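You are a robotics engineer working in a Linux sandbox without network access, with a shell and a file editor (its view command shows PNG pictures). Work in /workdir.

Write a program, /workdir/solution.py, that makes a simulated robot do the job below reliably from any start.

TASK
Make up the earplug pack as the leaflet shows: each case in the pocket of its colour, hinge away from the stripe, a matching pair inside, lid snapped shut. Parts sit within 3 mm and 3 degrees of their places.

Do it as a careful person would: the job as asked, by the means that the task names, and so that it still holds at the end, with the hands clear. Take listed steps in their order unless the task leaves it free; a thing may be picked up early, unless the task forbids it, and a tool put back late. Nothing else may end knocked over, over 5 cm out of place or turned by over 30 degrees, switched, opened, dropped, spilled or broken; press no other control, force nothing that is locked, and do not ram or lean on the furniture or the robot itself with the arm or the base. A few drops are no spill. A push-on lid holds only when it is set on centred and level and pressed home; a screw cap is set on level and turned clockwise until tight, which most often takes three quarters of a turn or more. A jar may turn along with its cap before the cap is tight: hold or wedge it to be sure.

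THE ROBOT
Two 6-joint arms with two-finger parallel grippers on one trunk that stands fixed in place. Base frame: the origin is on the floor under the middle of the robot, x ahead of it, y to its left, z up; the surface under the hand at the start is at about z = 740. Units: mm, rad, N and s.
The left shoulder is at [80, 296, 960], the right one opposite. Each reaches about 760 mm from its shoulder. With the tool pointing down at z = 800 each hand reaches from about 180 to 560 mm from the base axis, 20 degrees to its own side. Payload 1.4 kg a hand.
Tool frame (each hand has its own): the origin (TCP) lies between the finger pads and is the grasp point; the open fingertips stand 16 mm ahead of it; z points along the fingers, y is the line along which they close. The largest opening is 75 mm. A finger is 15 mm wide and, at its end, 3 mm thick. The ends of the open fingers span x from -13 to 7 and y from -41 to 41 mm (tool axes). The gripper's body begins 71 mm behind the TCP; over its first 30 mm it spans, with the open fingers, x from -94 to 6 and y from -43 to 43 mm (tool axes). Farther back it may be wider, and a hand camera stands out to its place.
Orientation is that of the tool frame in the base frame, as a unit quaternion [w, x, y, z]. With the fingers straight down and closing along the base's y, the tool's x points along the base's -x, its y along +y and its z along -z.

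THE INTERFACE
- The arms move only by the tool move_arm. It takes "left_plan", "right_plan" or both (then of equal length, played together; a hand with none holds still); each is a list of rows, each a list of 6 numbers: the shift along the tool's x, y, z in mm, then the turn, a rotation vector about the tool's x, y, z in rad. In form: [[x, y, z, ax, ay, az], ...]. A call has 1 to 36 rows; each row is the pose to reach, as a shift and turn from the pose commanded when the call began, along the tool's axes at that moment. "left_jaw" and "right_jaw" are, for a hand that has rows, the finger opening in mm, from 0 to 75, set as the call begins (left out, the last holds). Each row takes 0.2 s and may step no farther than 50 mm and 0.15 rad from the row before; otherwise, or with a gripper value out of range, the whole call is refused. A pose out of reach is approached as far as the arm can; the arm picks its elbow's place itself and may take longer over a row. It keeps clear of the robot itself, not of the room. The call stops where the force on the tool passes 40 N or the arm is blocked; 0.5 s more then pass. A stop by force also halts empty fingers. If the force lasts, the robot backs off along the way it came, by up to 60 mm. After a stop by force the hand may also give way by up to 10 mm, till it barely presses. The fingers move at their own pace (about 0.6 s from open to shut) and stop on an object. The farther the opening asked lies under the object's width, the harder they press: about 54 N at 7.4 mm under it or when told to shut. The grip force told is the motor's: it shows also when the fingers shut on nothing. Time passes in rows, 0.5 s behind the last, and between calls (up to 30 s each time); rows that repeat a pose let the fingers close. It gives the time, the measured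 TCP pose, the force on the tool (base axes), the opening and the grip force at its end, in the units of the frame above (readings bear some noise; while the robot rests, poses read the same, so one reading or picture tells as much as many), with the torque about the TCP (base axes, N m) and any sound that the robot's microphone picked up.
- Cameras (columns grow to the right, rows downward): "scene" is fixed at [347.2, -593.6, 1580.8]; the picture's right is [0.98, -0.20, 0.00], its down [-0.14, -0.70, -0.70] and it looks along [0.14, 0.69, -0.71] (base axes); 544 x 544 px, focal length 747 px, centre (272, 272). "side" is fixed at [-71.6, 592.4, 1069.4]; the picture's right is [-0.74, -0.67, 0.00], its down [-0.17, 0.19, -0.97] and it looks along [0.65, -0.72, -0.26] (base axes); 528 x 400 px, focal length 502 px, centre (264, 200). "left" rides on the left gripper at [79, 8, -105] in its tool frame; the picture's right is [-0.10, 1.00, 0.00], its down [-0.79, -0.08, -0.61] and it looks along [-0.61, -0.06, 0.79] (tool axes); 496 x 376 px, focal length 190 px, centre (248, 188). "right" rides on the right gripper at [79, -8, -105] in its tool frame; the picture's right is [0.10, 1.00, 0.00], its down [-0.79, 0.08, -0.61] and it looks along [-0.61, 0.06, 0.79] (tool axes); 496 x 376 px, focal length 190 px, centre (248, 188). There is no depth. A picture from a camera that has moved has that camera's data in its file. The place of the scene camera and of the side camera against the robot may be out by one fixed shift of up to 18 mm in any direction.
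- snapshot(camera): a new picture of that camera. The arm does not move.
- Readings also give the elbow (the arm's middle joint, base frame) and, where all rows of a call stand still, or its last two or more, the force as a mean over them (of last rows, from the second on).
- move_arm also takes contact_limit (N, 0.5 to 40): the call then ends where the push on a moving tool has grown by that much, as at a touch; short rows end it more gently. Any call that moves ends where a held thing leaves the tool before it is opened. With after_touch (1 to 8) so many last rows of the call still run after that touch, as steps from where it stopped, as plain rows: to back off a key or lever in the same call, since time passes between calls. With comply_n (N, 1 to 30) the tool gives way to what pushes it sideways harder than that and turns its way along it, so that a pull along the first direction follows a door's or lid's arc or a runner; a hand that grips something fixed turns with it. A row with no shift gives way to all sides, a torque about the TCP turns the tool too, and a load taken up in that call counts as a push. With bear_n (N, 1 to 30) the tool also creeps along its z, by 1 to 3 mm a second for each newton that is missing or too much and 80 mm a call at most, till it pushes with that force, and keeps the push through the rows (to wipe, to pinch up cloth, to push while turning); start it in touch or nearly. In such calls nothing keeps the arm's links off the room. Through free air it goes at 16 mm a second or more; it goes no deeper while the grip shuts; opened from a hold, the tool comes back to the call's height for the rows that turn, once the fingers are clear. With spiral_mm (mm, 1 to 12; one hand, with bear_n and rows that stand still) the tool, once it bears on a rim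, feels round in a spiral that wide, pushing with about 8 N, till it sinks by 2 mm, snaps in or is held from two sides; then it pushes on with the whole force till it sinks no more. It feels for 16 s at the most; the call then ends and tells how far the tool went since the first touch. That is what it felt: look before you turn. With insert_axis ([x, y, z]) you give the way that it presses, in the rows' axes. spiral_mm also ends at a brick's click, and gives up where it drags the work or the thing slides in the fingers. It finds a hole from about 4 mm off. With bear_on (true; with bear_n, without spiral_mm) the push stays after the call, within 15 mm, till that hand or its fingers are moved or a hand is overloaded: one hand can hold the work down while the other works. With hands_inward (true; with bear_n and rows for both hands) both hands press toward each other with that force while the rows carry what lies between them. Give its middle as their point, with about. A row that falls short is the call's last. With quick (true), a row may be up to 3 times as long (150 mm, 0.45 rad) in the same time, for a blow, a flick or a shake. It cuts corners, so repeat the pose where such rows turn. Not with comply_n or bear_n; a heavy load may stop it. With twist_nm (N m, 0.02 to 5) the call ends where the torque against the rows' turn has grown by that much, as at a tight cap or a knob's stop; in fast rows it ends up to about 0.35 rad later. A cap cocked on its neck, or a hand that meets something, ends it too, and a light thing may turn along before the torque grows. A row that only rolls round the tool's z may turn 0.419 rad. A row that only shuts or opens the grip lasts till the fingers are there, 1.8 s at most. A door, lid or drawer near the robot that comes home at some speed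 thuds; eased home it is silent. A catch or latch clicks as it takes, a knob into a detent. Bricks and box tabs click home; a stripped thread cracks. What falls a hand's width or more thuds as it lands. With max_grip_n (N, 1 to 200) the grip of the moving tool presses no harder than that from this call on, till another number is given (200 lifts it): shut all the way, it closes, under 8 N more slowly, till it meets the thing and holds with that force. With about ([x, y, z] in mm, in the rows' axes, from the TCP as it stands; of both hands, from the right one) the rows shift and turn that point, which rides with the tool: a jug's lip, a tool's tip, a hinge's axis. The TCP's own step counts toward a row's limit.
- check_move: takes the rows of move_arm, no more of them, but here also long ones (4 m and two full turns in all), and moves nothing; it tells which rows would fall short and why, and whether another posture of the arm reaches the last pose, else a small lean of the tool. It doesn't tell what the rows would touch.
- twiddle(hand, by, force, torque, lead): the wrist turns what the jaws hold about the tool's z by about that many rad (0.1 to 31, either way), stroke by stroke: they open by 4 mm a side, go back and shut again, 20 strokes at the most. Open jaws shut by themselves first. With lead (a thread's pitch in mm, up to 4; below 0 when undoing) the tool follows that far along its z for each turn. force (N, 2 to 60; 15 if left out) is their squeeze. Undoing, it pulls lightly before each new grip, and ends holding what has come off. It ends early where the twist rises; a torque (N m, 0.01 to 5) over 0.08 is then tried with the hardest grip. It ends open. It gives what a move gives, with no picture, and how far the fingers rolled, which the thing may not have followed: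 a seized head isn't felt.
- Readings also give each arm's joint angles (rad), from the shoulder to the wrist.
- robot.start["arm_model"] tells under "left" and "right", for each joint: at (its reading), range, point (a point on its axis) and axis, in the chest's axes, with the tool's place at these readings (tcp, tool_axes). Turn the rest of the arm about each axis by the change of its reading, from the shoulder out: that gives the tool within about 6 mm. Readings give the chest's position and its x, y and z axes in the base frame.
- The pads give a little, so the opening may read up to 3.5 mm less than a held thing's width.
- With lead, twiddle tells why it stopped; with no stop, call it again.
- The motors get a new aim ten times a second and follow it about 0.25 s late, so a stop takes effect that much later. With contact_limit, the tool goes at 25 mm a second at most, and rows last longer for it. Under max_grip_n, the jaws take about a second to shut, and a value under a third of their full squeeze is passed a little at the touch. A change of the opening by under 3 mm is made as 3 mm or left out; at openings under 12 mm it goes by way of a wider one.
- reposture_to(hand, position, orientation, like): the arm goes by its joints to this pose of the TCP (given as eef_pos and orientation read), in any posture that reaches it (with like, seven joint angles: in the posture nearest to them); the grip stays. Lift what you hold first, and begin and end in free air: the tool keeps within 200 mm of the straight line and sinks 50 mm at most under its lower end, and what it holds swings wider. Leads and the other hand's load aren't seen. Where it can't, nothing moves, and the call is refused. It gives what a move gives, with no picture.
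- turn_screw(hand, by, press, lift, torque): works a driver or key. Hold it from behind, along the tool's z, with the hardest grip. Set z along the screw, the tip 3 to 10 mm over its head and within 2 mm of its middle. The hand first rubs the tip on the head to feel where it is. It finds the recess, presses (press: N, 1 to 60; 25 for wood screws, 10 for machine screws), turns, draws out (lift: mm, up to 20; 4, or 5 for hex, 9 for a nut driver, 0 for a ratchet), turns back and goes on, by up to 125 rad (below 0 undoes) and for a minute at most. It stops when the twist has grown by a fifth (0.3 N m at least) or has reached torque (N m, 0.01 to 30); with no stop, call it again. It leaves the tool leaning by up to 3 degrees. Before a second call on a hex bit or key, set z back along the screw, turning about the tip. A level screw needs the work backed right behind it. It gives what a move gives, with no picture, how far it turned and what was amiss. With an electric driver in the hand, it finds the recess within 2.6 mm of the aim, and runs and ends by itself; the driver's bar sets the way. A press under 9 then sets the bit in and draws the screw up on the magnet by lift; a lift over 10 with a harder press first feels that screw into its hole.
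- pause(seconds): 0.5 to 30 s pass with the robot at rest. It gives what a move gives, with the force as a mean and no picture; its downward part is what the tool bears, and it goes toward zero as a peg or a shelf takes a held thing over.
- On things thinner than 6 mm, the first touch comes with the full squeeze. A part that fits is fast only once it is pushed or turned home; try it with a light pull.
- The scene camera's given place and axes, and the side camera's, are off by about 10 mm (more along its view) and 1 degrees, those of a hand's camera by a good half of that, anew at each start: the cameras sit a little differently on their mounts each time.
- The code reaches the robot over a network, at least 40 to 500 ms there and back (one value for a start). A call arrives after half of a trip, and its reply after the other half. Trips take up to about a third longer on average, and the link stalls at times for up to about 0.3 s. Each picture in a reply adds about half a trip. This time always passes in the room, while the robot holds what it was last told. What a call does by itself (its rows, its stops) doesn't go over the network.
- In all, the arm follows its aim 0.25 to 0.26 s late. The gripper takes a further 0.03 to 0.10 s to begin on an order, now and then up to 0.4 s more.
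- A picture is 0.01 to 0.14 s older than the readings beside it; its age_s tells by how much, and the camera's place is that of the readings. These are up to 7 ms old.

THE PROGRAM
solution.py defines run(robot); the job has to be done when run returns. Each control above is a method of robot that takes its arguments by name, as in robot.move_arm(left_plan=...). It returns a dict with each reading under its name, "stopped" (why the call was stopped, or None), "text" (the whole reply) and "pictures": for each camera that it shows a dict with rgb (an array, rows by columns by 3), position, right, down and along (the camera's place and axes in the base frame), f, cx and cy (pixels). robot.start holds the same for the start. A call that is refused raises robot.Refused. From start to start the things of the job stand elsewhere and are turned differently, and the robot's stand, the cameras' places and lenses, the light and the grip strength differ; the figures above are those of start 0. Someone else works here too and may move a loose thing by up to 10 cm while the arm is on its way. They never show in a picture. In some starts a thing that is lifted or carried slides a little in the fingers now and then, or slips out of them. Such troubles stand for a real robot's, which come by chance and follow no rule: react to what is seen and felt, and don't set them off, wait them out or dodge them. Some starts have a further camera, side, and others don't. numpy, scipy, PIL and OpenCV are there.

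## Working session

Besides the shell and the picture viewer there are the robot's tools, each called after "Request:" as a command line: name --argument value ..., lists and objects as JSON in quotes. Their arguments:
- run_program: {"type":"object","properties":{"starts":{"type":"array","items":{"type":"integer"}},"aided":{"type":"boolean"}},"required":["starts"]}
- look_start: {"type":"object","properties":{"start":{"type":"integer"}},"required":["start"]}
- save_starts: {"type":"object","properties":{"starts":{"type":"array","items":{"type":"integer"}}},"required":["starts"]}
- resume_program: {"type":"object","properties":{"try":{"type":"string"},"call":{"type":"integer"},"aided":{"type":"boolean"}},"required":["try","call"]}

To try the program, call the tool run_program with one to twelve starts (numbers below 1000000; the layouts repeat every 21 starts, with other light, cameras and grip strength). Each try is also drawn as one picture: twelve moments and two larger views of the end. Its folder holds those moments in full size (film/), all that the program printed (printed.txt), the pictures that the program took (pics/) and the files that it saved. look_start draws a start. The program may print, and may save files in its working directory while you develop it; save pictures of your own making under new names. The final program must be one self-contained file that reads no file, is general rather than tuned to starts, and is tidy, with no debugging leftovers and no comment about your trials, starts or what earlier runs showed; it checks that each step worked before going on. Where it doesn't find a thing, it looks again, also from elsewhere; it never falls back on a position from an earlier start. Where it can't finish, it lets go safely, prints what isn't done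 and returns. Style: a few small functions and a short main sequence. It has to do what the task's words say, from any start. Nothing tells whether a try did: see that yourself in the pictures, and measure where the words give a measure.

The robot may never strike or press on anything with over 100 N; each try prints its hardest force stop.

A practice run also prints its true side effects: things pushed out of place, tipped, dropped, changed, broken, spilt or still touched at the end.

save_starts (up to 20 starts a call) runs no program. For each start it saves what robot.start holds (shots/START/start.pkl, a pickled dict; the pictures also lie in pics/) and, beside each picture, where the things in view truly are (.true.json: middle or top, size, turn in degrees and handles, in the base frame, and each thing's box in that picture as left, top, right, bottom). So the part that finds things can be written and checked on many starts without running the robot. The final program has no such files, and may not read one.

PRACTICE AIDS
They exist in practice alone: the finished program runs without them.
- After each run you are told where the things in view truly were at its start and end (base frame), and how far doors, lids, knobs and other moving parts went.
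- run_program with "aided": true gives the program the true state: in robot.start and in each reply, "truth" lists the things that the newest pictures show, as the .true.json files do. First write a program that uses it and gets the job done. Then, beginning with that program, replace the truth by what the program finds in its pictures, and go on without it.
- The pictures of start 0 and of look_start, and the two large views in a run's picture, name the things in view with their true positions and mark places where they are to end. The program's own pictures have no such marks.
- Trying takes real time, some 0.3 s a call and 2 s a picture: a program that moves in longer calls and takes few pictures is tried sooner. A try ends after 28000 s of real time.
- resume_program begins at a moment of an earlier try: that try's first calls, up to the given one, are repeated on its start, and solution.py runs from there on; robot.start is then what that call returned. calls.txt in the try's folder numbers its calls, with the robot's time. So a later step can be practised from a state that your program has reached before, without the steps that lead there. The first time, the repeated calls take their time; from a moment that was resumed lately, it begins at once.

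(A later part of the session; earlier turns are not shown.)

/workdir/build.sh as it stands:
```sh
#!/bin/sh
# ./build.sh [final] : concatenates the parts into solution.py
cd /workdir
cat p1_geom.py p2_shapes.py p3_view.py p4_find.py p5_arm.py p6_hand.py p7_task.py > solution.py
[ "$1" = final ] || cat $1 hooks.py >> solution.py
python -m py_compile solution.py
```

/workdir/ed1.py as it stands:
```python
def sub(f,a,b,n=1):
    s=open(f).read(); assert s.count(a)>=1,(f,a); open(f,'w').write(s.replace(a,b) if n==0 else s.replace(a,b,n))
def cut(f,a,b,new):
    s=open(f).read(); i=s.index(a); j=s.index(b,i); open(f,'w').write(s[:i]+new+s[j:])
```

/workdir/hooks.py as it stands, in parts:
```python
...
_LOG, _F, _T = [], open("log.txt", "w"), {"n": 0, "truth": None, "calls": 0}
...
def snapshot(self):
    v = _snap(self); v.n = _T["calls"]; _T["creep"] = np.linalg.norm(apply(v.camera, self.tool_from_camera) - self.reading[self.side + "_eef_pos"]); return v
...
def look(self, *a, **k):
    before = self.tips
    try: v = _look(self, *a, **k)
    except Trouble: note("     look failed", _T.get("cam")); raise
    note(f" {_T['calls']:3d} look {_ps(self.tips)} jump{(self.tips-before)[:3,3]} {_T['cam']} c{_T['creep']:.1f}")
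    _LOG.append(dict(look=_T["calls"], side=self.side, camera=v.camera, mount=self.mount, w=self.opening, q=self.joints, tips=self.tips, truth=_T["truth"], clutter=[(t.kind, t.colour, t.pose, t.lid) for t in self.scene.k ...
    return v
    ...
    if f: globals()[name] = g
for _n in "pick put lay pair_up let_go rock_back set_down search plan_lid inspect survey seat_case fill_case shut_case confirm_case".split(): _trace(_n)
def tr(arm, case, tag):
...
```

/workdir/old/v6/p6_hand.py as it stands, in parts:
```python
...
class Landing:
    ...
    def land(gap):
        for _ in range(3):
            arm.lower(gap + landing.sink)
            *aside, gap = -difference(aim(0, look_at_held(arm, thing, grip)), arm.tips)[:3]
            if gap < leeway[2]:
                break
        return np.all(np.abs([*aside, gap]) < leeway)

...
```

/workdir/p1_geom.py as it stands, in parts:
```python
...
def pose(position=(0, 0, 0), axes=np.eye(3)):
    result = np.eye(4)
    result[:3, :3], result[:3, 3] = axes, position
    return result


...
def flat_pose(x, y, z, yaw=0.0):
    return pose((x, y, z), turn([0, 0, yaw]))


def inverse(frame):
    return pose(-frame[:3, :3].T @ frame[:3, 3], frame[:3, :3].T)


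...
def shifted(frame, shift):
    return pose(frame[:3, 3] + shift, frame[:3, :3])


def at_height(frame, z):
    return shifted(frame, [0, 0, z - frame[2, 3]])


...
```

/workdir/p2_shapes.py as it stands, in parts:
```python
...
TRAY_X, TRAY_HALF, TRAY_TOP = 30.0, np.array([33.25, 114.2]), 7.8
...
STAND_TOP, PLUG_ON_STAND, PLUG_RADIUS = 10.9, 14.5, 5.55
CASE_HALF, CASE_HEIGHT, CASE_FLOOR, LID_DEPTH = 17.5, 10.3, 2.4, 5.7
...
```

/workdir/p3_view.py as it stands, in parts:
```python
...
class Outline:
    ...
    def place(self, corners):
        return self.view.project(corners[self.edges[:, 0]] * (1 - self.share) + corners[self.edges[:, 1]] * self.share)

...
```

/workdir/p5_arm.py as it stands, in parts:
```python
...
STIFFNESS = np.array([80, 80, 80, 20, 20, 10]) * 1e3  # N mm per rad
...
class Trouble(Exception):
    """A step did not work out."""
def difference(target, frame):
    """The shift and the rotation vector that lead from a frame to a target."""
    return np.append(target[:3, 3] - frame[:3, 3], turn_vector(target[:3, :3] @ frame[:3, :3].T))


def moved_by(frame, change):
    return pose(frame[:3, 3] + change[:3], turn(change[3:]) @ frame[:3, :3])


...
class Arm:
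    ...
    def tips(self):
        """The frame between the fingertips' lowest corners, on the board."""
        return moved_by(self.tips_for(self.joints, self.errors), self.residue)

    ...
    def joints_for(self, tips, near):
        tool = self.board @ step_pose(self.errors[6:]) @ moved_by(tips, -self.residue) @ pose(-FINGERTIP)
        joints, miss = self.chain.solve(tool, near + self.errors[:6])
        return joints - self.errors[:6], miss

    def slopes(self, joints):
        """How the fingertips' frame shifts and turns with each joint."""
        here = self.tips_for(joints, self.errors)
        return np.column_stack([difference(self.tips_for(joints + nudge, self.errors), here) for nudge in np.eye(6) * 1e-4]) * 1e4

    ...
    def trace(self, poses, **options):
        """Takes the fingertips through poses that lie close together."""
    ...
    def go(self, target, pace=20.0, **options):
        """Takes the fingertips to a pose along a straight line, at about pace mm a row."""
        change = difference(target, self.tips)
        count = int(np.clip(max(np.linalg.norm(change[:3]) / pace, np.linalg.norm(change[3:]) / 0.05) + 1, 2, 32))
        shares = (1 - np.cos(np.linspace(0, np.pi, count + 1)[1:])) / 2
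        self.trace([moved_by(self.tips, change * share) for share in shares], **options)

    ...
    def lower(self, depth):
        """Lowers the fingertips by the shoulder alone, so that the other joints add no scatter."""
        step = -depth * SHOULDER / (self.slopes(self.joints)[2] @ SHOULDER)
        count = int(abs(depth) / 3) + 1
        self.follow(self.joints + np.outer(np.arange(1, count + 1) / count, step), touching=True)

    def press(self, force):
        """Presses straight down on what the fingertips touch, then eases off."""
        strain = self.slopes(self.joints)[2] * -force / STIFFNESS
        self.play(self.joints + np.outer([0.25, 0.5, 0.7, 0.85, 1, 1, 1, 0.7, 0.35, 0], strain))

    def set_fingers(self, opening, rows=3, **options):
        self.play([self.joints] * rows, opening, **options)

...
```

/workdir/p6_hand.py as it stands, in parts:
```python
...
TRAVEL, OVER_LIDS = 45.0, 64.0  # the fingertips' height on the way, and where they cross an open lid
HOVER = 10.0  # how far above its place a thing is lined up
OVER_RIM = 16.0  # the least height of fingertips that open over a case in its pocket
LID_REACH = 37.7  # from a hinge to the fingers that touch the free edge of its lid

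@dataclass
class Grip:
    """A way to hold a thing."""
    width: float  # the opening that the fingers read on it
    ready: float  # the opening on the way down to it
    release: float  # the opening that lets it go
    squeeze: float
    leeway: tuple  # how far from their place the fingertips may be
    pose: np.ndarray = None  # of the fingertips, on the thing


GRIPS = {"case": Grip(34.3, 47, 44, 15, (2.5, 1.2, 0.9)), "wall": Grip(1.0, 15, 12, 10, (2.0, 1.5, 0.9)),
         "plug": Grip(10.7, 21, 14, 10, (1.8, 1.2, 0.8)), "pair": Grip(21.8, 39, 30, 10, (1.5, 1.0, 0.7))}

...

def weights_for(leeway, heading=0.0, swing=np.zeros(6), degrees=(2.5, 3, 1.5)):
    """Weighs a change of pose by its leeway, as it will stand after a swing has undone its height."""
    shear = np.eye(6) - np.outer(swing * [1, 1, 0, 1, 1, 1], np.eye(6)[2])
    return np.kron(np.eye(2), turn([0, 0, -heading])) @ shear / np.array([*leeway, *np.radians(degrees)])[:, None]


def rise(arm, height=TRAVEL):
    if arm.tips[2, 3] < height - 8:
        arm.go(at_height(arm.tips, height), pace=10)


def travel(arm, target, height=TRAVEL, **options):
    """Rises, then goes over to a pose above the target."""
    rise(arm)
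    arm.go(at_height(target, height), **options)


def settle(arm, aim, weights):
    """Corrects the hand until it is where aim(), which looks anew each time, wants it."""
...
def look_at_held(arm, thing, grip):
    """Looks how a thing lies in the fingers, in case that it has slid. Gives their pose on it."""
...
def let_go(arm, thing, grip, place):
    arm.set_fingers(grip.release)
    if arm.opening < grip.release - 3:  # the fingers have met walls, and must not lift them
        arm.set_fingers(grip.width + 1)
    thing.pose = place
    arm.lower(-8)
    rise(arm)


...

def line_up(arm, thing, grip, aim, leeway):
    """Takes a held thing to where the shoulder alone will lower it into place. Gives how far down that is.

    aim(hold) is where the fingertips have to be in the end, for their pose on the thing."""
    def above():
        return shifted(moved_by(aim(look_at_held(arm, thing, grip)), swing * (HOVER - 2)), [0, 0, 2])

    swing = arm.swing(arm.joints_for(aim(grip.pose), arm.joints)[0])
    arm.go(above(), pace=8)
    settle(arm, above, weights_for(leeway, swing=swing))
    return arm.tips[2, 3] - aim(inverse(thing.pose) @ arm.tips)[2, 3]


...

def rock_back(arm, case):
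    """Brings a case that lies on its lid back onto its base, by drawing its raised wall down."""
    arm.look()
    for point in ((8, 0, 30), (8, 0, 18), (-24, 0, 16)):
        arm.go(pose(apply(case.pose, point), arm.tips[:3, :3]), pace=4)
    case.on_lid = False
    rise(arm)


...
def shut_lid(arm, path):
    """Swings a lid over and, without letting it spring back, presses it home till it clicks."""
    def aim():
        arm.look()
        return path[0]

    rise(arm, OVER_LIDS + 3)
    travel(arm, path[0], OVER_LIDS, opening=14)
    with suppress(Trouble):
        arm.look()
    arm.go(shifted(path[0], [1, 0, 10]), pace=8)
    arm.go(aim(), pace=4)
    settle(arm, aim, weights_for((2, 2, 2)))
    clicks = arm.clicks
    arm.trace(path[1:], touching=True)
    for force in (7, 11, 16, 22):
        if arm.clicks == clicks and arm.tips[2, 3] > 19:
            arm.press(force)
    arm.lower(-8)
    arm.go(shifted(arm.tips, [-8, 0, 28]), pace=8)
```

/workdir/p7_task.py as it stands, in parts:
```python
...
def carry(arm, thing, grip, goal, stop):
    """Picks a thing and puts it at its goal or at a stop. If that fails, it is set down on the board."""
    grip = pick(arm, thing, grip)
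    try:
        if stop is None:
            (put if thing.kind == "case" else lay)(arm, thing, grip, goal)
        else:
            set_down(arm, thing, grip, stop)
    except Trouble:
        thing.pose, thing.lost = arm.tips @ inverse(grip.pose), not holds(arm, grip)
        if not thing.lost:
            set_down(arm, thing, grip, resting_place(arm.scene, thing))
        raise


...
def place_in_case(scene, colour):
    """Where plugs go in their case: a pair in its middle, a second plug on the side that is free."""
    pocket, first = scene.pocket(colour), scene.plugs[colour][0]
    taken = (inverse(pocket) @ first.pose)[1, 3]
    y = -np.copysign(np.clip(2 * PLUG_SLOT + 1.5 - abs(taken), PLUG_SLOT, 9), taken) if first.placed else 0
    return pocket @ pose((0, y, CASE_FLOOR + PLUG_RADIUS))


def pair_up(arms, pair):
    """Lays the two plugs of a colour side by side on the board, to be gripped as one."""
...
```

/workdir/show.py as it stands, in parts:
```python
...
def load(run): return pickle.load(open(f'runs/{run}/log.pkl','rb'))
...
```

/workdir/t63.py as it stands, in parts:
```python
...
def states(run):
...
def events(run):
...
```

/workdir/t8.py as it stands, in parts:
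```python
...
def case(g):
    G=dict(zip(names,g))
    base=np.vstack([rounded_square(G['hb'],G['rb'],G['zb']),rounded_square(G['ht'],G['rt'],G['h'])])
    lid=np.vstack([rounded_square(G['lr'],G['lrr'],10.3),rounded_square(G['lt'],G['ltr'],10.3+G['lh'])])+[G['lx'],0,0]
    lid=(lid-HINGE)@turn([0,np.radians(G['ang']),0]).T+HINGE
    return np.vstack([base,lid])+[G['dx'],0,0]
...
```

```bash
cd /workdir; cat pl.py; python pl.py 045_start1060 | cut -c1-200 | head -90
```

```text
"""time course of plugs inside the cases: python pl.py 021_start8"""
from show import *
def course(run):
    L=load(run);B=None;last={};out={}
    for d in L:
        if 'look' not in d: continue
        T=d['truth'] or []
        for u in T:
            if u['name']=='earplug board': B=np.array(u['centre'])
        for c in [u for u in T if u['name']=='tinted case']:
            cb=np.array(c['centre'])-B
            if abs(cb[0]-35)>4 or abs(cb[1])>90: continue
            k=int(round((cb[1]+82.5)/55))
            lid=[u['now'] for u in T if u['name'].endswith('lid') and abs(u['pivot'][1]-c['centre'][1])<10]
            ps=sorted(((*np.subtract(u['centre'],c['centre'])[1::-1].astype(int),int(u['yaw']+90),u['tilt']) for u in T if u['name']=='silicone plug' and np.abs(np.subtract(u['centre'],c['centre'])[:2]).max()<15 and u['centre'][2]-c['centre'][2]<4.5),reverse=True)
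            s=' '.join(f'y{p[0]} x{p[1]} {p[2]}°'+(f' r{p[3]}' if p[3] else '')+';' for p in ps)+(f' L{lid[0]:.0f}' if lid and lid[0]<100 else '')
            key=(tuple(p[2] for p in ps),bool(lid and lid[0]<100))
            if len(ps)>=len(last.get(k,((),))[0]) and ps and key!=last.get(k): out.setdefault(k,[]).append(f"{d['look']}: {s}");last[k]=key
    return out
if __name__=='__main__':
    for k,v in course(sys.argv[1]).items(): print(k,' | '.join(v))
3 184: y6 x-1 -1°; y-6 x-1 -1°; | 261: y6 x-1 0°; y-6 x-1 0°; | 268: y7 x-1 0°; y-6 x-1 2°; | 354: y5 x-2 1° r16; y-8 x-1 3° r20; | 447: y6 x-1 0°; y-6 x-1 3°; L-0 | 468: y6 x-1 0°; y-6 x-1 4°; L-0 | 
2 261: y8 x-1 0° r1; | 268: y5 x0 1°; y-7 x0 0°; | 356: y5 x0 -1°; y-7 x0 0°; | 468: y9 x1 0° r45; y-8 x1 2°; L-0 | 487: y9 x1 0° r45; y-8 x1 2°; | 490: y9 x1 0° r45; y-8 x1 2°; L-0 | 500: y9 x1 0° r4
1 352: y5 x-1 0° r2; | 354: y4 x-2 0° r1; y-7 x-3 0° r2; | 468: y9 x3 0°; y-4 x2 -2°; | 485: y9 x3 0°; y-5 x2 -1°; L-0 | 505: y9 x3 0°; y-5 x2 -1°; | 507: y9 x3 0°; y-5 x2 -1°; L-0 | 509: y9 x3 0°; y-
0 432: y7 x1 -1° r45; y-5 x-1 -1°; | 447: y7 x1 -2° r45; y-5 x-1 0°; | 468: y7 x1 -3° r45; y-5 x-1 1°; | 500: y7 x1 -4° r45; y-6 x-1 2°; L-0 | 505: y7 x1 -4° r45; y-6 x-1 2°; | 516: y7 x1 -4° r45; y-6
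```

```bash
cd /workdir; awk '/^LAY .* green pair/{p=1} /^FILL_CASE blue/{p=0} p' runs/045_start1060/log.txt | cut -c1-175 | sed 's/ sh 0\.[0-9]* chi [0-9.]*//' | head -60
```

```text
LAY right green pair
 334 r 8r (-60.3,-0.1,46.3|r1.6 p26.3 y0.5) dq[ -1 -76 -43 119   0  -1] miss[-2  3  1 -5  0  1] w21.6 F[-1 -1  0] 
 335 r 6r (-43.6,-27.5,45.9|r-0.1 p26.8 y-0.4) dq[-59   0   6  -3   4 -55] miss[ 0  2 -1  3 -7 -3] w21.6 F[-1 -1 -1] 
 336 look (-43.7,-28.6,45.4|r-0.1 p26.7 y-0.5) jump[-0.  -1.1 -0.5] tray[1.6 0.7] c0.5
       green pair (-39.8,-28.6,45.7|r-0.1 p-0.3 y-0.5) d[ 0.  -0.   0.2] lid 147 sh 0.60 ov 0.50 TRUE [-41. -34.  46.] t2 y0 [-40. -23.  46.] t0 y-1
 337 r 9r (36.0,-27.4,42.9|r-0.1 p26.3 y-0.1) dq[ -93  274 -494  201  -42  -95] miss[ -1   3 -14   9   0  -1] w21.6 F[-3 -2 -1] 
 338 look (35.6,-26.5,42.7|r-0.1 p26.3 y0.0) jump[-0.3  0.9 -0.2] tray[1.5 0.7] c0.5
 339 r 7r (34.4,-25.6,24.1|r0.3 p26.9 y-0.2) dq[  3   4  65 -87   1   4] miss[ 0 -6  4 -5 -1 -3] w21.6 F[1 0 0] 
 340 look (35.1,-26.2,24.1|r0.4 p26.9 y-0.3) jump[ 0.7 -0.6  0. ] tray[1.4 0.7] c0.5
 341 r 7r (32.2,-28.0,14.8|r-0.2 p26.1 y-0.3) dq[ 0 14  0  0  0  0] miss[ 0 -4  0  0  0  0] w21.6 F[-1  0  0] 
 342 look (32.0,-27.9,14.7|r-0.2 p26.1 y-0.2) jump[-0.2  0.1 -0.1] tray[1.3 0.7] c0.5
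 343 r 6r (33.5,-24.6,14.7|r-0.8 p27.3 y0.3) dq[10  0  0 -5 25 -3] miss[-1  0 -5 14  6  4] w21.6 F[0 0 0] 
 344 look (33.5,-24.7,14.5|r-0.8 p27.2 y0.3) jump[-0.  -0.1 -0.2] tray[1.3 0.7] c0.6
 345 r 6r (32.2,-27.3,14.1|r-2.8 p27.8 y-0.0) dq[12  0  0  5 42  0] miss[ 2 -2  1 -4  4  0] w21.6 F[2 1 0] 
 346 look (32.3,-26.7,14.9|r-2.8 p27.9 y0.0) jump[0.1 0.5 0.8] tray[1.3 0.8] c0.7
 347 r 6r (32.0,-26.8,14.6|r-2.7 p27.8 y-0.1) dq[0 0 0 0 2 5] miss[ 0  0 -1  0  2  3] w21.6 F[-2 -1  0] 
 348 look (32.2,-26.8,14.9|r-2.8 p27.9 y-0.0) jump[0.2 0.  0.3] tray[1.4 0.7] c0.7
 349 r 6r (32.2,-26.8,14.9|r-2.8 p27.9 y-0.1) dq[0 0 0 0 2 5] miss[0 0 0 0 2 4] w21.6 F[-1 -2  0] 
 350 look (32.2,-26.7,14.8|r-2.7 p27.9 y-0.1) jump[ 0.  0. -0.] tray[1.3 0.7] c0.7
 351 r 6r (30.9,-27.3,13.1|r-2.7 p27.7 y-0.4) dq[0 0 0 0 2 3] miss[ 0  0 -6  2  2 -3] w21.6 F[-1  0  0] 
 352 look (30.9,-27.4,13.2|r-2.8 p27.7 y-0.4) jump[-0.  -0.2  0.1] tray[1.4 0.6] c0.4
 353 r 6r (28.3,-28.7,12.4|r-1.2 p26.6 y0.1) dq[-13  -7   0   0 -37  -2] miss[ -1   4 -21   9   1   4] w21.6 F[4 3 0] 
 354 look (28.7,-27.9,11.7|r-1.1 p26.4 y0.1) jump[ 0.4  0.8 -0.7] tray[1.4 0.6] c0.4
 355 r 6r (30.8,-28.1,14.6|r-1.2 p27.0 y-0.1) dq[ 0 -7  0 -7  5  0] miss[ 0 -2  0 -4 -2  0] w21.6 F[3 2 0] 
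 356 look (30.3,-28.5,14.0|r-1.3 p26.9 y-0.1) jump[-0.5 -0.4 -0.6] tray[0.8 0.5] c0.5
 357 r 6r (32.4,-25.4,15.0|r-2.4 p28.4 y-0.2) dq[12  0  0 -9 32  0] miss[-2 -2  2  3 -1 -2] w21.6 F[2 2 0] 
 358 look (32.8,-26.2,15.6|r-2.4 p28.5 y-0.2) jump[ 0.3 -0.8  0.6] tray[0.5 0.4] c0.5
LET_GO right green pair (35.3,-27.1,11.4|r0.0 p-0.0 y-0.0)
 359 r 3r (32.8,-26.2,15.6|r-2.4 p28.5 y-0.2) dq[0 0 0 0 0 0] miss[0 0 0 0 0 0] w29.5 F[3 1 0] 
 360 r 7r (34.9,-25.2,22.9|r-2.1 p29.2 y-0.3) dq[  0 -15   0   0   0   0] miss[ 0 -1  0 -1 -2  0] w29.5 F[5 3 0] 
 361 r 7r (34.0,-26.9,44.1|r-2.2 p29.1 y-0.3) dq[  0 -32 -31  63   0   0] miss[ 2  3 -8  2  0  2] w29.5 F[5 3 1] 
 362 r 8r (49.9,-28.1,52.7|r-0.2 p19.6 y-0.1) dq[ -57  247 -549  415 -127  -16] miss[  1 -16  23 -15  -1  -1] w14.6 F[ 0 -1  0] 
 363 look (49.1,-28.4,52.5|r-0.3 p19.5 y-0.1) jump[-0.8 -0.3 -0.2] tray[0.3 0.4] c0.5
       green case (34.4,-28.2,3.5|r-0.0 p0.0 y1.4) d[-0.7 -1.2 -0. ] lid 147 sh 0.68 ov 0.77 TRUE [ 33.  -27.    3.8] t0 y0
  PLUGS [-10.   9.]
  TR fill_case green f [-208.5  401.1  173.4] lid 147.3 case [ 33. -27.   9.] 0.0 0 tray [29.  1.] 0.0 P[3. 9. 3.]0,0 P[ 2. -9.  3.]0,45
CHECKPOINT 363
```

```bash
cd /workdir; awk '/^PLAN_LID yellow/{p=1} /^CONFIRM_CASE red/{p=0} p' runs/045_start1060/log.txt | cut -c1-195 | sed 's/ sh 0\.[0-9]* chi [0-9.]*//' | grep -v "^   " | head -56; python t63.py 035 038
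```

```text
PLAN_LID yellow case
 450 l 6r (9.7,36.4,69.8|r-0.3 p20.1 y-0.6) dq[  0  -8 -35  43   0   0] miss[ 0 -1 12 -1  0  2] w14.6 F[ 3 -1  1] 
 451 l 12r (108.2,26.5,63.3|r0.1 p41.8 y-0.1) dq[ -14   74    6 -428  185  -99] miss[ -2 -10  19 -14   0   0] w14.6 F[ 2 -1  1] 
 452 look (107.6,27.4,61.5|r0.2 p41.5 y-0.0) jump[-0.5  0.9 -1.8] tray[-0.6  0.5] c0.9
 453 l 9r (114.4,23.8,37.0|r-0.6 p43.0 y-0.2) dq[  -1   38   67 -115    1   -2] miss[-1  0 28 -7  0  2] w14.6 F[-6  5  0] 
 454 look (114.3,23.2,37.0|r-0.6 p43.1 y-0.3) jump[-0.2 -0.5 -0.1] tray[-0.6  0.5] c0.9
 455 l 10r (109.1,27.8,18.8|r-0.1 p42.0 y0.1) dq[ -1  11  47 -36   1   3] miss[ 1  0  5 -4  1 -2] w14.6 F[-8  6  0] 
 457 pause 
 458 look (111.3,26.7,23.5|r-0.4 p42.4 y0.1) jump[ 2.2 -1.2  4.6] tray[-0.6  0.5] c1.3
 459 l 6r (109.1,27.4,19.4|r-0.0 p41.6 y-0.0) dq[ 0  8  0  7 -2  0] miss[ 0 -2 11 -9  1  0] w14.6 F[-9  6  0] 
 460 look (109.8,27.6,20.0|r-0.0 p41.7 y0.0) jump[0.6 0.2 0.5] tray[-0.5  0.5] c1.6
 461 l 6r (108.4,28.2,19.2|r0.0 p41.3 y0.3) dq[ 0  0  0  9 -3  2] miss[ 0 -2  5 -3 -3 -4] w14.6 F[0 0 1] 
 462 look (107.6,28.5,18.4|r0.1 p41.2 y0.2) jump[-0.7  0.3 -0.7] tray[-0.4  0.5] c1.0
 463 l 30r (28.9,25.8,24.1|r-0.2 p42.8 y0.2) dq[  91 -297  572 -261   54   73] miss[-4  2  1  9 -9 -3] w14.6 F[-4  4  0] 
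 464 l 10r (28.3,26.3,22.7|r-0.1 p42.7 y0.2) dq[0 0 0 0 0 0] miss[ 0 -2 -1  0  0  0] w14.6 F[-4  2  0] {'heard': 'click'}
 465 l 7r (29.4,24.9,26.8|r-0.3 p43.0 y0.1) dq[  0 -15   0   0   0   0] miss[-1 -8  1  0 -1  0] w14.6 F[-3  3  0] 
 466 l 8r (22.3,25.0,55.2|r-0.4 p43.3 y0.1) dq[ 10 -75  14  65   6   9] miss[ 1  0  0  4 -1  2] w14.6 F[-1  1  0] 
INSPECT yellow case
 467 l 15r (9.7,72.2,54.9|r0.0 p12.0 y-0.1) dq[-174  340 -781  893 -335  -48] miss[-1  1 -2  1  0  1] w14.6 F[-7  4 -2] 
 468 look (10.0,72.0,55.7|r0.0 p12.2 y-0.0) jump[ 0.3 -0.2  0.8] tray[-0.3  0.4] c0.5
 469 l 10r (11.7,-20.3,57.3|r-0.5 p28.5 y-0.0) dq[ 196  -52  134 -284  199  149] miss[-1  1  5  6  1 -2] w14.6 F[-5  5 -1] 
 470 look (10.7,-21.0,56.6|r-0.6 p28.2 y-0.2) jump[-1.  -0.8 -0.7] tray[-0.6  0.6] c0.8
  TR shut_case yellow f [-23.8 -49.   53.1] lid -0.0 case [34. 29.  9.] 0.0 0 tray [29.  1.] 0.0 P[1. 9. 3.]0,45 P[ 1. -8.  3.]2,0
CHECKPOINT 470
SHUT_CASE green
FILL_CASE green
SEAT_CASE green
PLAN_LID green case
 471 l 23r (-173.3,373.0,177.6|r-0.2 p9.9 y-2.8) dq[ -870 -1035  1063   199  -321  -863] miss[ -1   8 -14   4   2  -6] w14.6 F[-2 -1  0] 
 472 r 26r (108.4,-26.9,64.7|r-0.1 p38.0 y-0.1) dq[  609  1083 -1041  -467   313   522] miss[  0  -7  16 -10  -1   0] w13.7 F[4 4 0] 
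 473 look (108.1,-26.7,63.8|r-0.1 p37.9 y0.0) jump[-0.3  0.2 -0.9] tray[-0.5  0.4] c0.6
 474 r 9r (108.5,-27.0,27.6|r0.2 p38.2 y0.0) dq[  -1   44   69 -116   -1    0] miss[ 0  7 -9  6  1  0] w13.7 F[-5 -3  0] 
 475 look (108.7,-26.5,28.6|r0.2 p38.4 y0.1) jump[0.2 0.6 1. ] tray[-0.6  0.4] c0.7
 476 r 8r (108.1,-27.3,17.9|r0.1 p38.4 y0.0) dq[  1  20   9 -22   1   2] miss[  1   8 -12  11  -1   2] w13.7 F[0 0 1] 
 477 look (107.2,-26.5,18.3|r0.2 p38.4 y0.1) jump[-0.9  0.8  0.4] tray[-0.5  0.3] c0.4
 478 r 6r (105.7,-27.5,16.2|r-0.1 p38.2 y0.0) dq[0 4 0 0 3 2] miss[-1  4 -7  2 -1  2] w13.7 F[-8 -5  0] 
 479 look (106.3,-27.7,16.7|r-0.0 p38.3 y-0.1) jump[ 0.5 -0.2  0.6] tray[-0.4  0.3] c1.2
 480 r 30r (31.4,-26.0,23.2|r0.0 p38.9 y-0.1) dq[  81 -273  503 -203   41   72] miss[ 0 -3  7 10 -8  2] w13.7 F[1 0 1] 
 481 r 10r (31.7,-27.4,22.6|r-0.1 p38.9 y-0.2) dq[0 0 0 0 0 0] miss[ 2  0 -3  3 -1  2] w13.7 F[-3 -1  2] {'heard': 'click'}
 482 r 7r (32.2,-25.7,30.5|r0.3 p39.5 y-0.1) dq[  0 -16   0   0   0   0] miss[-2  3 -6  0  0  0] w13.7 F[2 1 0] 
 483 r 8r (26.0,-25.4,59.3|r0.5 p39.9 y-0.1) dq[  9 -75  11  67   5   8] miss[ 1  0  1  6 -1  1] w13.7 F[ 0  2 -1] 
INSPECT green case
 484 r 11r (9.4,17.1,52.4|r-0.2 p19.8 y-0.1) dq[  20  367 -776  726 -164   98] miss[ 0 -6  1 -1 -1 -2] w13.7 F[-6 -4 -1] 
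 485 look (10.0,15.7,52.5|r-0.4 p19.9 y-0.2) jump[ 0.6 -1.4  0.2] tray[-0.5  0.3] c1.6
 486 r 9r (10.0,-74.5,54.7|r-0.1 p12.0 y-0.3) dq[-175 -103  183   15 -112 -158] miss[ 3  3 -6  2 -2 -2] w13.7 F[5 3 0] 
 487 look (10.1,-75.7,53.3|r-0.1 p12.0 y-0.5) jump[ 0.1 -1.2 -1.4] tray[-0.4  0.5] c0.3
  TR shut_case green f [-207.6  400.   174.1] lid -0.0 case [ 35. -26.   9.] 0.0 0 tray [29.  1.] 0.0 P[3. 9. 3.]0,0 P[ 2. -5.  3.]-1,0
CHECKPOINT 487
SHUT_CASE blue
FILL_CASE blue
SEAT_CASE blue
PLAN_LID blue case
 488 r 6r (10.0,-75.6,67.5|r-0.2 p11.8 y-0.5) dq[  0 -10 -36  46   0   0] miss[  0  -6  13 -11   0   0] w13.7 F[6 2 1] 
 489 r 11r (104.5,-83.3,62.4|r-0.1 p29.8 y-0.1) dq[ -39   60  -48 -317  102  -85] miss[ 2 -6  6 -5 -1  0] w13.7 F[-8 -4 -2] 
 490 look (103.0,-81.3,61.5|r-0.2 p29.5 y0.1) jump[-1.5  2.  -0.9] tray[-0.5  0.6] c0.8
 491 r 9r (105.6,-81.1,21.1|r0.0 p29.9 y0.1) dq[  -2   38   85 -133    1   -1] miss[-1 -6  5  0  1 -1] w13.7 F[-1  1 -1] 
0 21 case dy dx dyaw [-0.5 -0.7 -0.1] [0.7 1.  0.4]
   plug dy dx dyaw [-0.8 -0.1  1. ] [1.1 1.  0.8] [0 1 2 1 0 1 2 2 1 1 2 1 0 0 0 1 1 0 1 0 3]
   plug dy dx dyaw [-0.5 -0.3  0.7] [0.6 1.4 0.9] [ 0  0  0  2  1 -1  1  2  0  0  0  1  0  1  2  2  2  1  0  0  1]
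1 23 case dy dx dyaw [-0.8 -0.3  0.1] [0.8 0.8 0.7]
   plug dy dx dyaw [-1.5 -0.4  1.5] [1.3 1.  1.6] [ 0  0  1  4  1  2  0  1  1  0 -2  0  1  0  2  4  3  3  1  3  3  4  2]
   plug dy dx dyaw [-1.  -0.3  1.3] [0.7 0.7 1.6] [ 3  1  0  3  1  3  0 -1  3  0 -1  2  2  2  0 -2  4  0  1  2  4  1  3]
2 23 case dy dx dyaw [ 0.  -1.5  0. ] [0.8 1.  0.6]
   plug dy dx dyaw [-0.3 -1.2  1.6] [1.7 0.9 1.7] [ 3  2  0  4  0  2  2  1  0  6  0  2  3  4  0 -1  0  3  0  1  1  1  3]
   plug dy dx dyaw [-0.1 -1.2  0.9] [0.9 0.9 1.8] [ 3  3  0  1 -1  2 -2  1  1  4  0  3  0  4 -1 -1  0 -2  0  2  2 -1  2]
3 23 case dy dx dyaw [ 0.3 -0.7  0. ] [0.6 1.1 0.7]
   plug dy dx dyaw [ 0.2 -0.6  1.5] [0.9 1.1 1.3] [ 5  1  0  1  1  2  0  1  1  1  1  0  2  3  2  2 -1  1  2  3  1  1  4]
   plug dy dx dyaw [ 0.4 -0.6  1.2] [0.6 1.1 1.7] [ 2  1  1  3  2  2  4  0  2 -2  1 -1 -2  4  0  2  1  4  0 -1  1  1  2]
```

```bash
cd /workdir; cat > t66.py <<'E'
from t63 import *
R=[]
for pre in sys.argv[1:]:
  for f in sorted(glob.glob(f'runs/{pre}*/log.pkl')):
    run=f.split('/')[-2];L=load(run);E=events(run)
    if len(E)!=4: continue
    S=states(run)
    # which cases were seen at each look
    seen={}
    for d in L:
        if 'look' in d: seen[d['look']]=d
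    at=lambda n:[s for m,s in S if m<=n][-1]
    for e,(n0,c,n1) in enumerate(E):
        a,b=at(n0),at(n1)
        for k in range(4):
            if k in a and k in b and b[k] is not a[k]:
                d=b[k][1]-a[k][1]
                if np.abs(d[:,2]).max()<20:
                    for j in range(2): R.append((e,3-k if 0 else k,*(b['tray']-a['tray'])[:2],*d[j][:3],*(b[k][0]-a[k][0])[:2]))
R=np.array(R)
for e in range(4):
    for k in range(4):
        A=R[(R[:,0]==e)&(R[:,1]==k)]
        if len(A): print('event',e,'case',k,len(A),'tray',A[:,2:4].mean(0).round(1),np.abs(A[:,2:4]).mean(0).round(1),'case dy dx',np.abs(A[:,7:9]).mean(0).round(1),'dyaw %.2f±%.2f'%(A[:,6].mean(),A[:,6].std()),'rel dx %.2f±%.2f'%((A[:,5]-A[:,8]).mean(),(A[:,5]-A[:,8]).std()),'rolls',(np.abs(A[:,4]-A[:,7])>2.5).sum())
E
python t66.py 035 038
```

```text
event 0 case 0 40 tray [-0.2  0. ] [0.2 0.1] case dy dx [0.6 0.8] dyaw 0.82±0.89 rel dx 0.38±0.86 rolls 1
event 0 case 1 44 tray [-0.1  0. ] [0.1 0.1] case dy dx [0.  0.5] dyaw 0.64±0.80 rel dx 0.00±0.64 rolls 2
event 0 case 2 44 tray [-0.1  0. ] [0.1 0.1] case dy dx [0.  0.4] dyaw 0.50±0.69 rel dx 0.14±0.50 rolls 2
event 0 case 3 44 tray [-0.1  0. ] [0.1 0.1] case dy dx [0.1 0.2] dyaw 0.34±0.67 rel dx 0.00±0.43 rolls 0
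event 1 case 0 44 tray [-0.7  0. ] [0.7 0. ] case dy dx [0.  0.1] dyaw -0.05±0.42 rel dx 0.02±0.45 rolls 0
event 1 case 1 44 tray [-0.7  0. ] [0.7 0. ] case dy dx [0.8 0.6] dyaw 0.77±1.22 rel dx -0.02±0.72 rolls 0
event 1 case 2 44 tray [-0.7  0. ] [0.7 0. ] case dy dx [0.1 0.4] dyaw 0.14±0.76 rel dx -0.09±0.56 rolls 0
event 1 case 3 44 tray [-0.7  0. ] [0.7 0. ] case dy dx [0.  0.4] dyaw 0.25±0.53 rel dx -0.11±0.53 rolls 0
event 2 case 0 44 tray [-0.  0.] [0. 0.] case dy dx [0.  0.1] dyaw 0.02±0.26 rel dx 0.09±0.29 rolls 0
event 2 case 1 44 tray [-0.  0.] [0. 0.] case dy dx [0. 0.] dyaw 0.02±0.15 rel dx -0.11±0.32 rolls 0
event 2 case 2 44 tray [-0.  0.] [0. 0.] case dy dx [0.5 0.9] dyaw 0.59±1.13 rel dx 0.34±0.56 rolls 1
event 2 case 3 44 tray [-0.  0.] [0. 0.] case dy dx [0.  0.2] dyaw 0.11±0.61 rel dx 0.00±0.30 rolls 1
event 3 case 0 44 tray [0. 0.] [0. 0.] case dy dx [0. 0.] dyaw 0.02±0.34 rel dx -0.02±0.15 rolls 0
event 3 case 1 44 tray [0. 0.] [0. 0.] case dy dx [0. 0.] dyaw 0.02±0.26 rel dx 0.05±0.21 rolls 0
event 3 case 2 44 tray [0. 0.] [0. 0.] case dy dx [0.  0.1] dyaw 0.07±0.25 rel dx -0.05±0.37 rolls 0
event 3 case 3 44 tray [0. 0.] [0. 0.] case dy dx [0.5 0.9] dyaw 0.64±1.07 rel dx 0.20±0.66 rolls 2
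```

```bash
cd /workdir
python - <<'E'
from ed1 import *
sub('p5_arm.py','''        """Presses straight down on what the fingertips touch, then eases off."""
        strain = self.slopes(self.joints)[2] * -force / STIFFNESS''','''        """Pushes with a force (along the board's axes) on what the fingertips touch, then eases off."""
        strain = np.array(force) @ self.slopes(self.joints)[:3] / STIFFNESS''')
sub('p6_hand.py','arm.press(force)','arm.press((0, 0, -force))')
sub('p6_hand.py','Grip(21.8, 39, 30,','Grip(21.8, 39, 24.8,')
sub('p6_hand.py','''    if arm.opening < grip.release - 3:  # the fingers have met walls, and must not lift them
        arm.set_fingers(grip.width + 1)
''','')
cut('p6_hand.py','def line_up(','def rock_back','''def land(arm, thing, grip, aim, landing):
    """Lines a held thing up over its place and lowers it, till the fingertips are at aim(hold)."""
    def above():
        return shifted(moved_by(aim(look_at_held(arm, thing, grip)), swing * (HOVER - 2)), [0, 0, 2])

    swing = arm.swing(arm.joints_for(aim(grip.pose), arm.joints)[0])
    travel(arm, moved_by(aim(grip.pose), swing * HOVER))
    for tries in range(8):
        leeway = np.array(landing.leeway) * (1 + 0.08 * tries)
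        arm.go(above(), pace=8)
        settle(arm, above, weights_for(landing.fit, swing=swing, twist=landing.twist))
        gap = arm.tips[2, 3] - aim(inverse(thing.pose) @ arm.tips)[2, 3]
        for _ in range(3):
            arm.lower(gap + landing.sink)
            *aside, gap = -difference(aim(look_at_held(arm, thing, grip)), arm.tips)[:3]
            if gap < leeway[2]:
                break
        if np.all(np.abs([*aside, gap]) < leeway):
            return
    raise Trouble(f"the {thing} doesn't go down into its place")


def put(arm, thing, grip, goal):
    """Puts a held thing at goal(): a case into its pocket, or plugs onto the board or into a case."""
    if thing.kind == "case":
        land(arm, thing, grip, lambda hold: goal() @ hold, INTO_POCKET)
        arm.press((-3.5, 0, 0))  # takes up the play now, or shutting the lid would jolt the plugs
    elif goal()[2, 3] < TRAY_TOP:
        land(arm, thing, grip, lambda hold: goal() @ hold, ONTO_BOARD)
    else:
        travel(arm, flat_pose(-45, goal()[1, 3], 0) @ grip.pose)
        grip = replace(grip, pose=look_at_held(arm, thing, grip))
        land(arm, thing, grip, lambda hold: at_height(goal() @ hold, OVER_RIM), INTO_CASE)
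    let_go(arm, thing, grip, goal())


''')
sub('p6_hand.py','''GRIPS = {''','''@dataclass
class Landing:
    """How a thing is lowered into its place."""
    fit: tuple  # how far from over its place it may be when it is lowered
    twist: float  # and by how many degrees it may be turned
    sink: float  # how far it is steered beyond its place
    leeway: tuple  # how far from its place it may be let go


INTO_POCKET = Landing((1.0, 0.7, 3), 1.5, 2, (2.2, 2.0, 2.1))
ONTO_BOARD = Landing((1.0, 1.0, 3), 1.5, 0, (1.2, 1.6, 1.4))
INTO_CASE = Landing((0.9, 0.7, 3), 0.8, -0.2, (1.2, 0.9, 0.9))
GRIPS = {''')
sub('p6_hand.py','degrees=(2.5, 3, 1.5)','twist=1.5')
sub('p6_hand.py','np.radians(degrees)','np.radians([2.5, 3, twist])')
sub('p6_hand.py','OVER_RIM = 16.0  # the least height of fingertips that open over a case in its pocket','OVER_RIM = 16.2  # the height at which fingers let plugs go: they have no room to open inside a case')
sub('p7_task.py','(put if thing.kind == "case" else lay)(arm','put(arm')
sub('p7_task.py','pose((0, y, CASE_FLOOR + PLUG_RADIUS))\n\n\ndef pair_up','pose((-0.5, y, CASE_FLOOR + PLUG_RADIUS))\n\n\ndef pair_up')
sub('hooks.py','"pick put lay pair_up','"pick put pair_up')
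E
cat > e24.py <<'E'
# instrumented lids: truth between the pieces of the sweep, in half of the runs
def peek(arm, tag):
    arm.robot.snapshot(camera=arm.side)
    _LOG.append(dict(peek=tag, n=_T["calls"], truth=_T["truth"], tips=arm.tips))
def shut_lid(arm, path):
    def aim():
        arm.look()
        return path[0]
    split = int(arm.robot.start["left_eef_pos"][0] * 10 + arm.robot.start["right_eef_pos"][1] * 10) % 2
    rise(arm, OVER_LIDS + 3)
    travel(arm, path[0], OVER_LIDS, opening=14)
    with suppress(Trouble):
        arm.look()
    peek(arm, "over")
    arm.go(shifted(path[0], [1, 0, 10]), pace=8)
    arm.go(aim(), pace=4)
    settle(arm, aim, weights_for((2, 2, 2)))
    clicks = arm.clicks
    if split:
        for a, b, tag in ((1, 9, "touch"), (9, 15, "up"), (15, 22, "over top")):
            arm.trace(path[a:b], touching=True); peek(arm, tag)
        arm.trace(path[22:], touching=True); peek(arm, "flat")
    else:
        arm.trace(path[1:], touching=True); peek(arm, "swept")
    for force in (7, 11, 16, 22):
        if arm.clicks == clicks and arm.tips[2, 3] > 19:
            arm.press((0, 0, -force))
    peek(arm, "pressed")
    arm.lower(-8)
    arm.go(shifted(arm.tips, [-8, 0, 28]), pace=8)
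    peek(arm, "left")
E
./build.sh e24.py; sed -n '/^def put/,/^def rock/p' solution.py
```

```text
def put(arm, thing, grip, goal):
    """Puts a held thing at goal(): a case into its pocket, or plugs onto the board or into a case."""
    if thing.kind == "case":
        land(arm, thing, grip, lambda hold: goal() @ hold, INTO_POCKET)
        arm.press((-3.5, 0, 0))  # takes up the play now, or shutting the lid would jolt the plugs
    elif goal()[2, 3] < TRAY_TOP:
        land(arm, thing, grip, lambda hold: goal() @ hold, ONTO_BOARD)
    else:
        travel(arm, flat_pose(-45, goal()[1, 3], 0) @ grip.pose)
        grip = replace(grip, pose=look_at_held(arm, thing, grip))
        land(arm, thing, grip, lambda hold: at_height(goal() @ hold, OVER_RIM), INTO_CASE)
    let_go(arm, thing, grip, goal())


def rock_back(arm, case):
```

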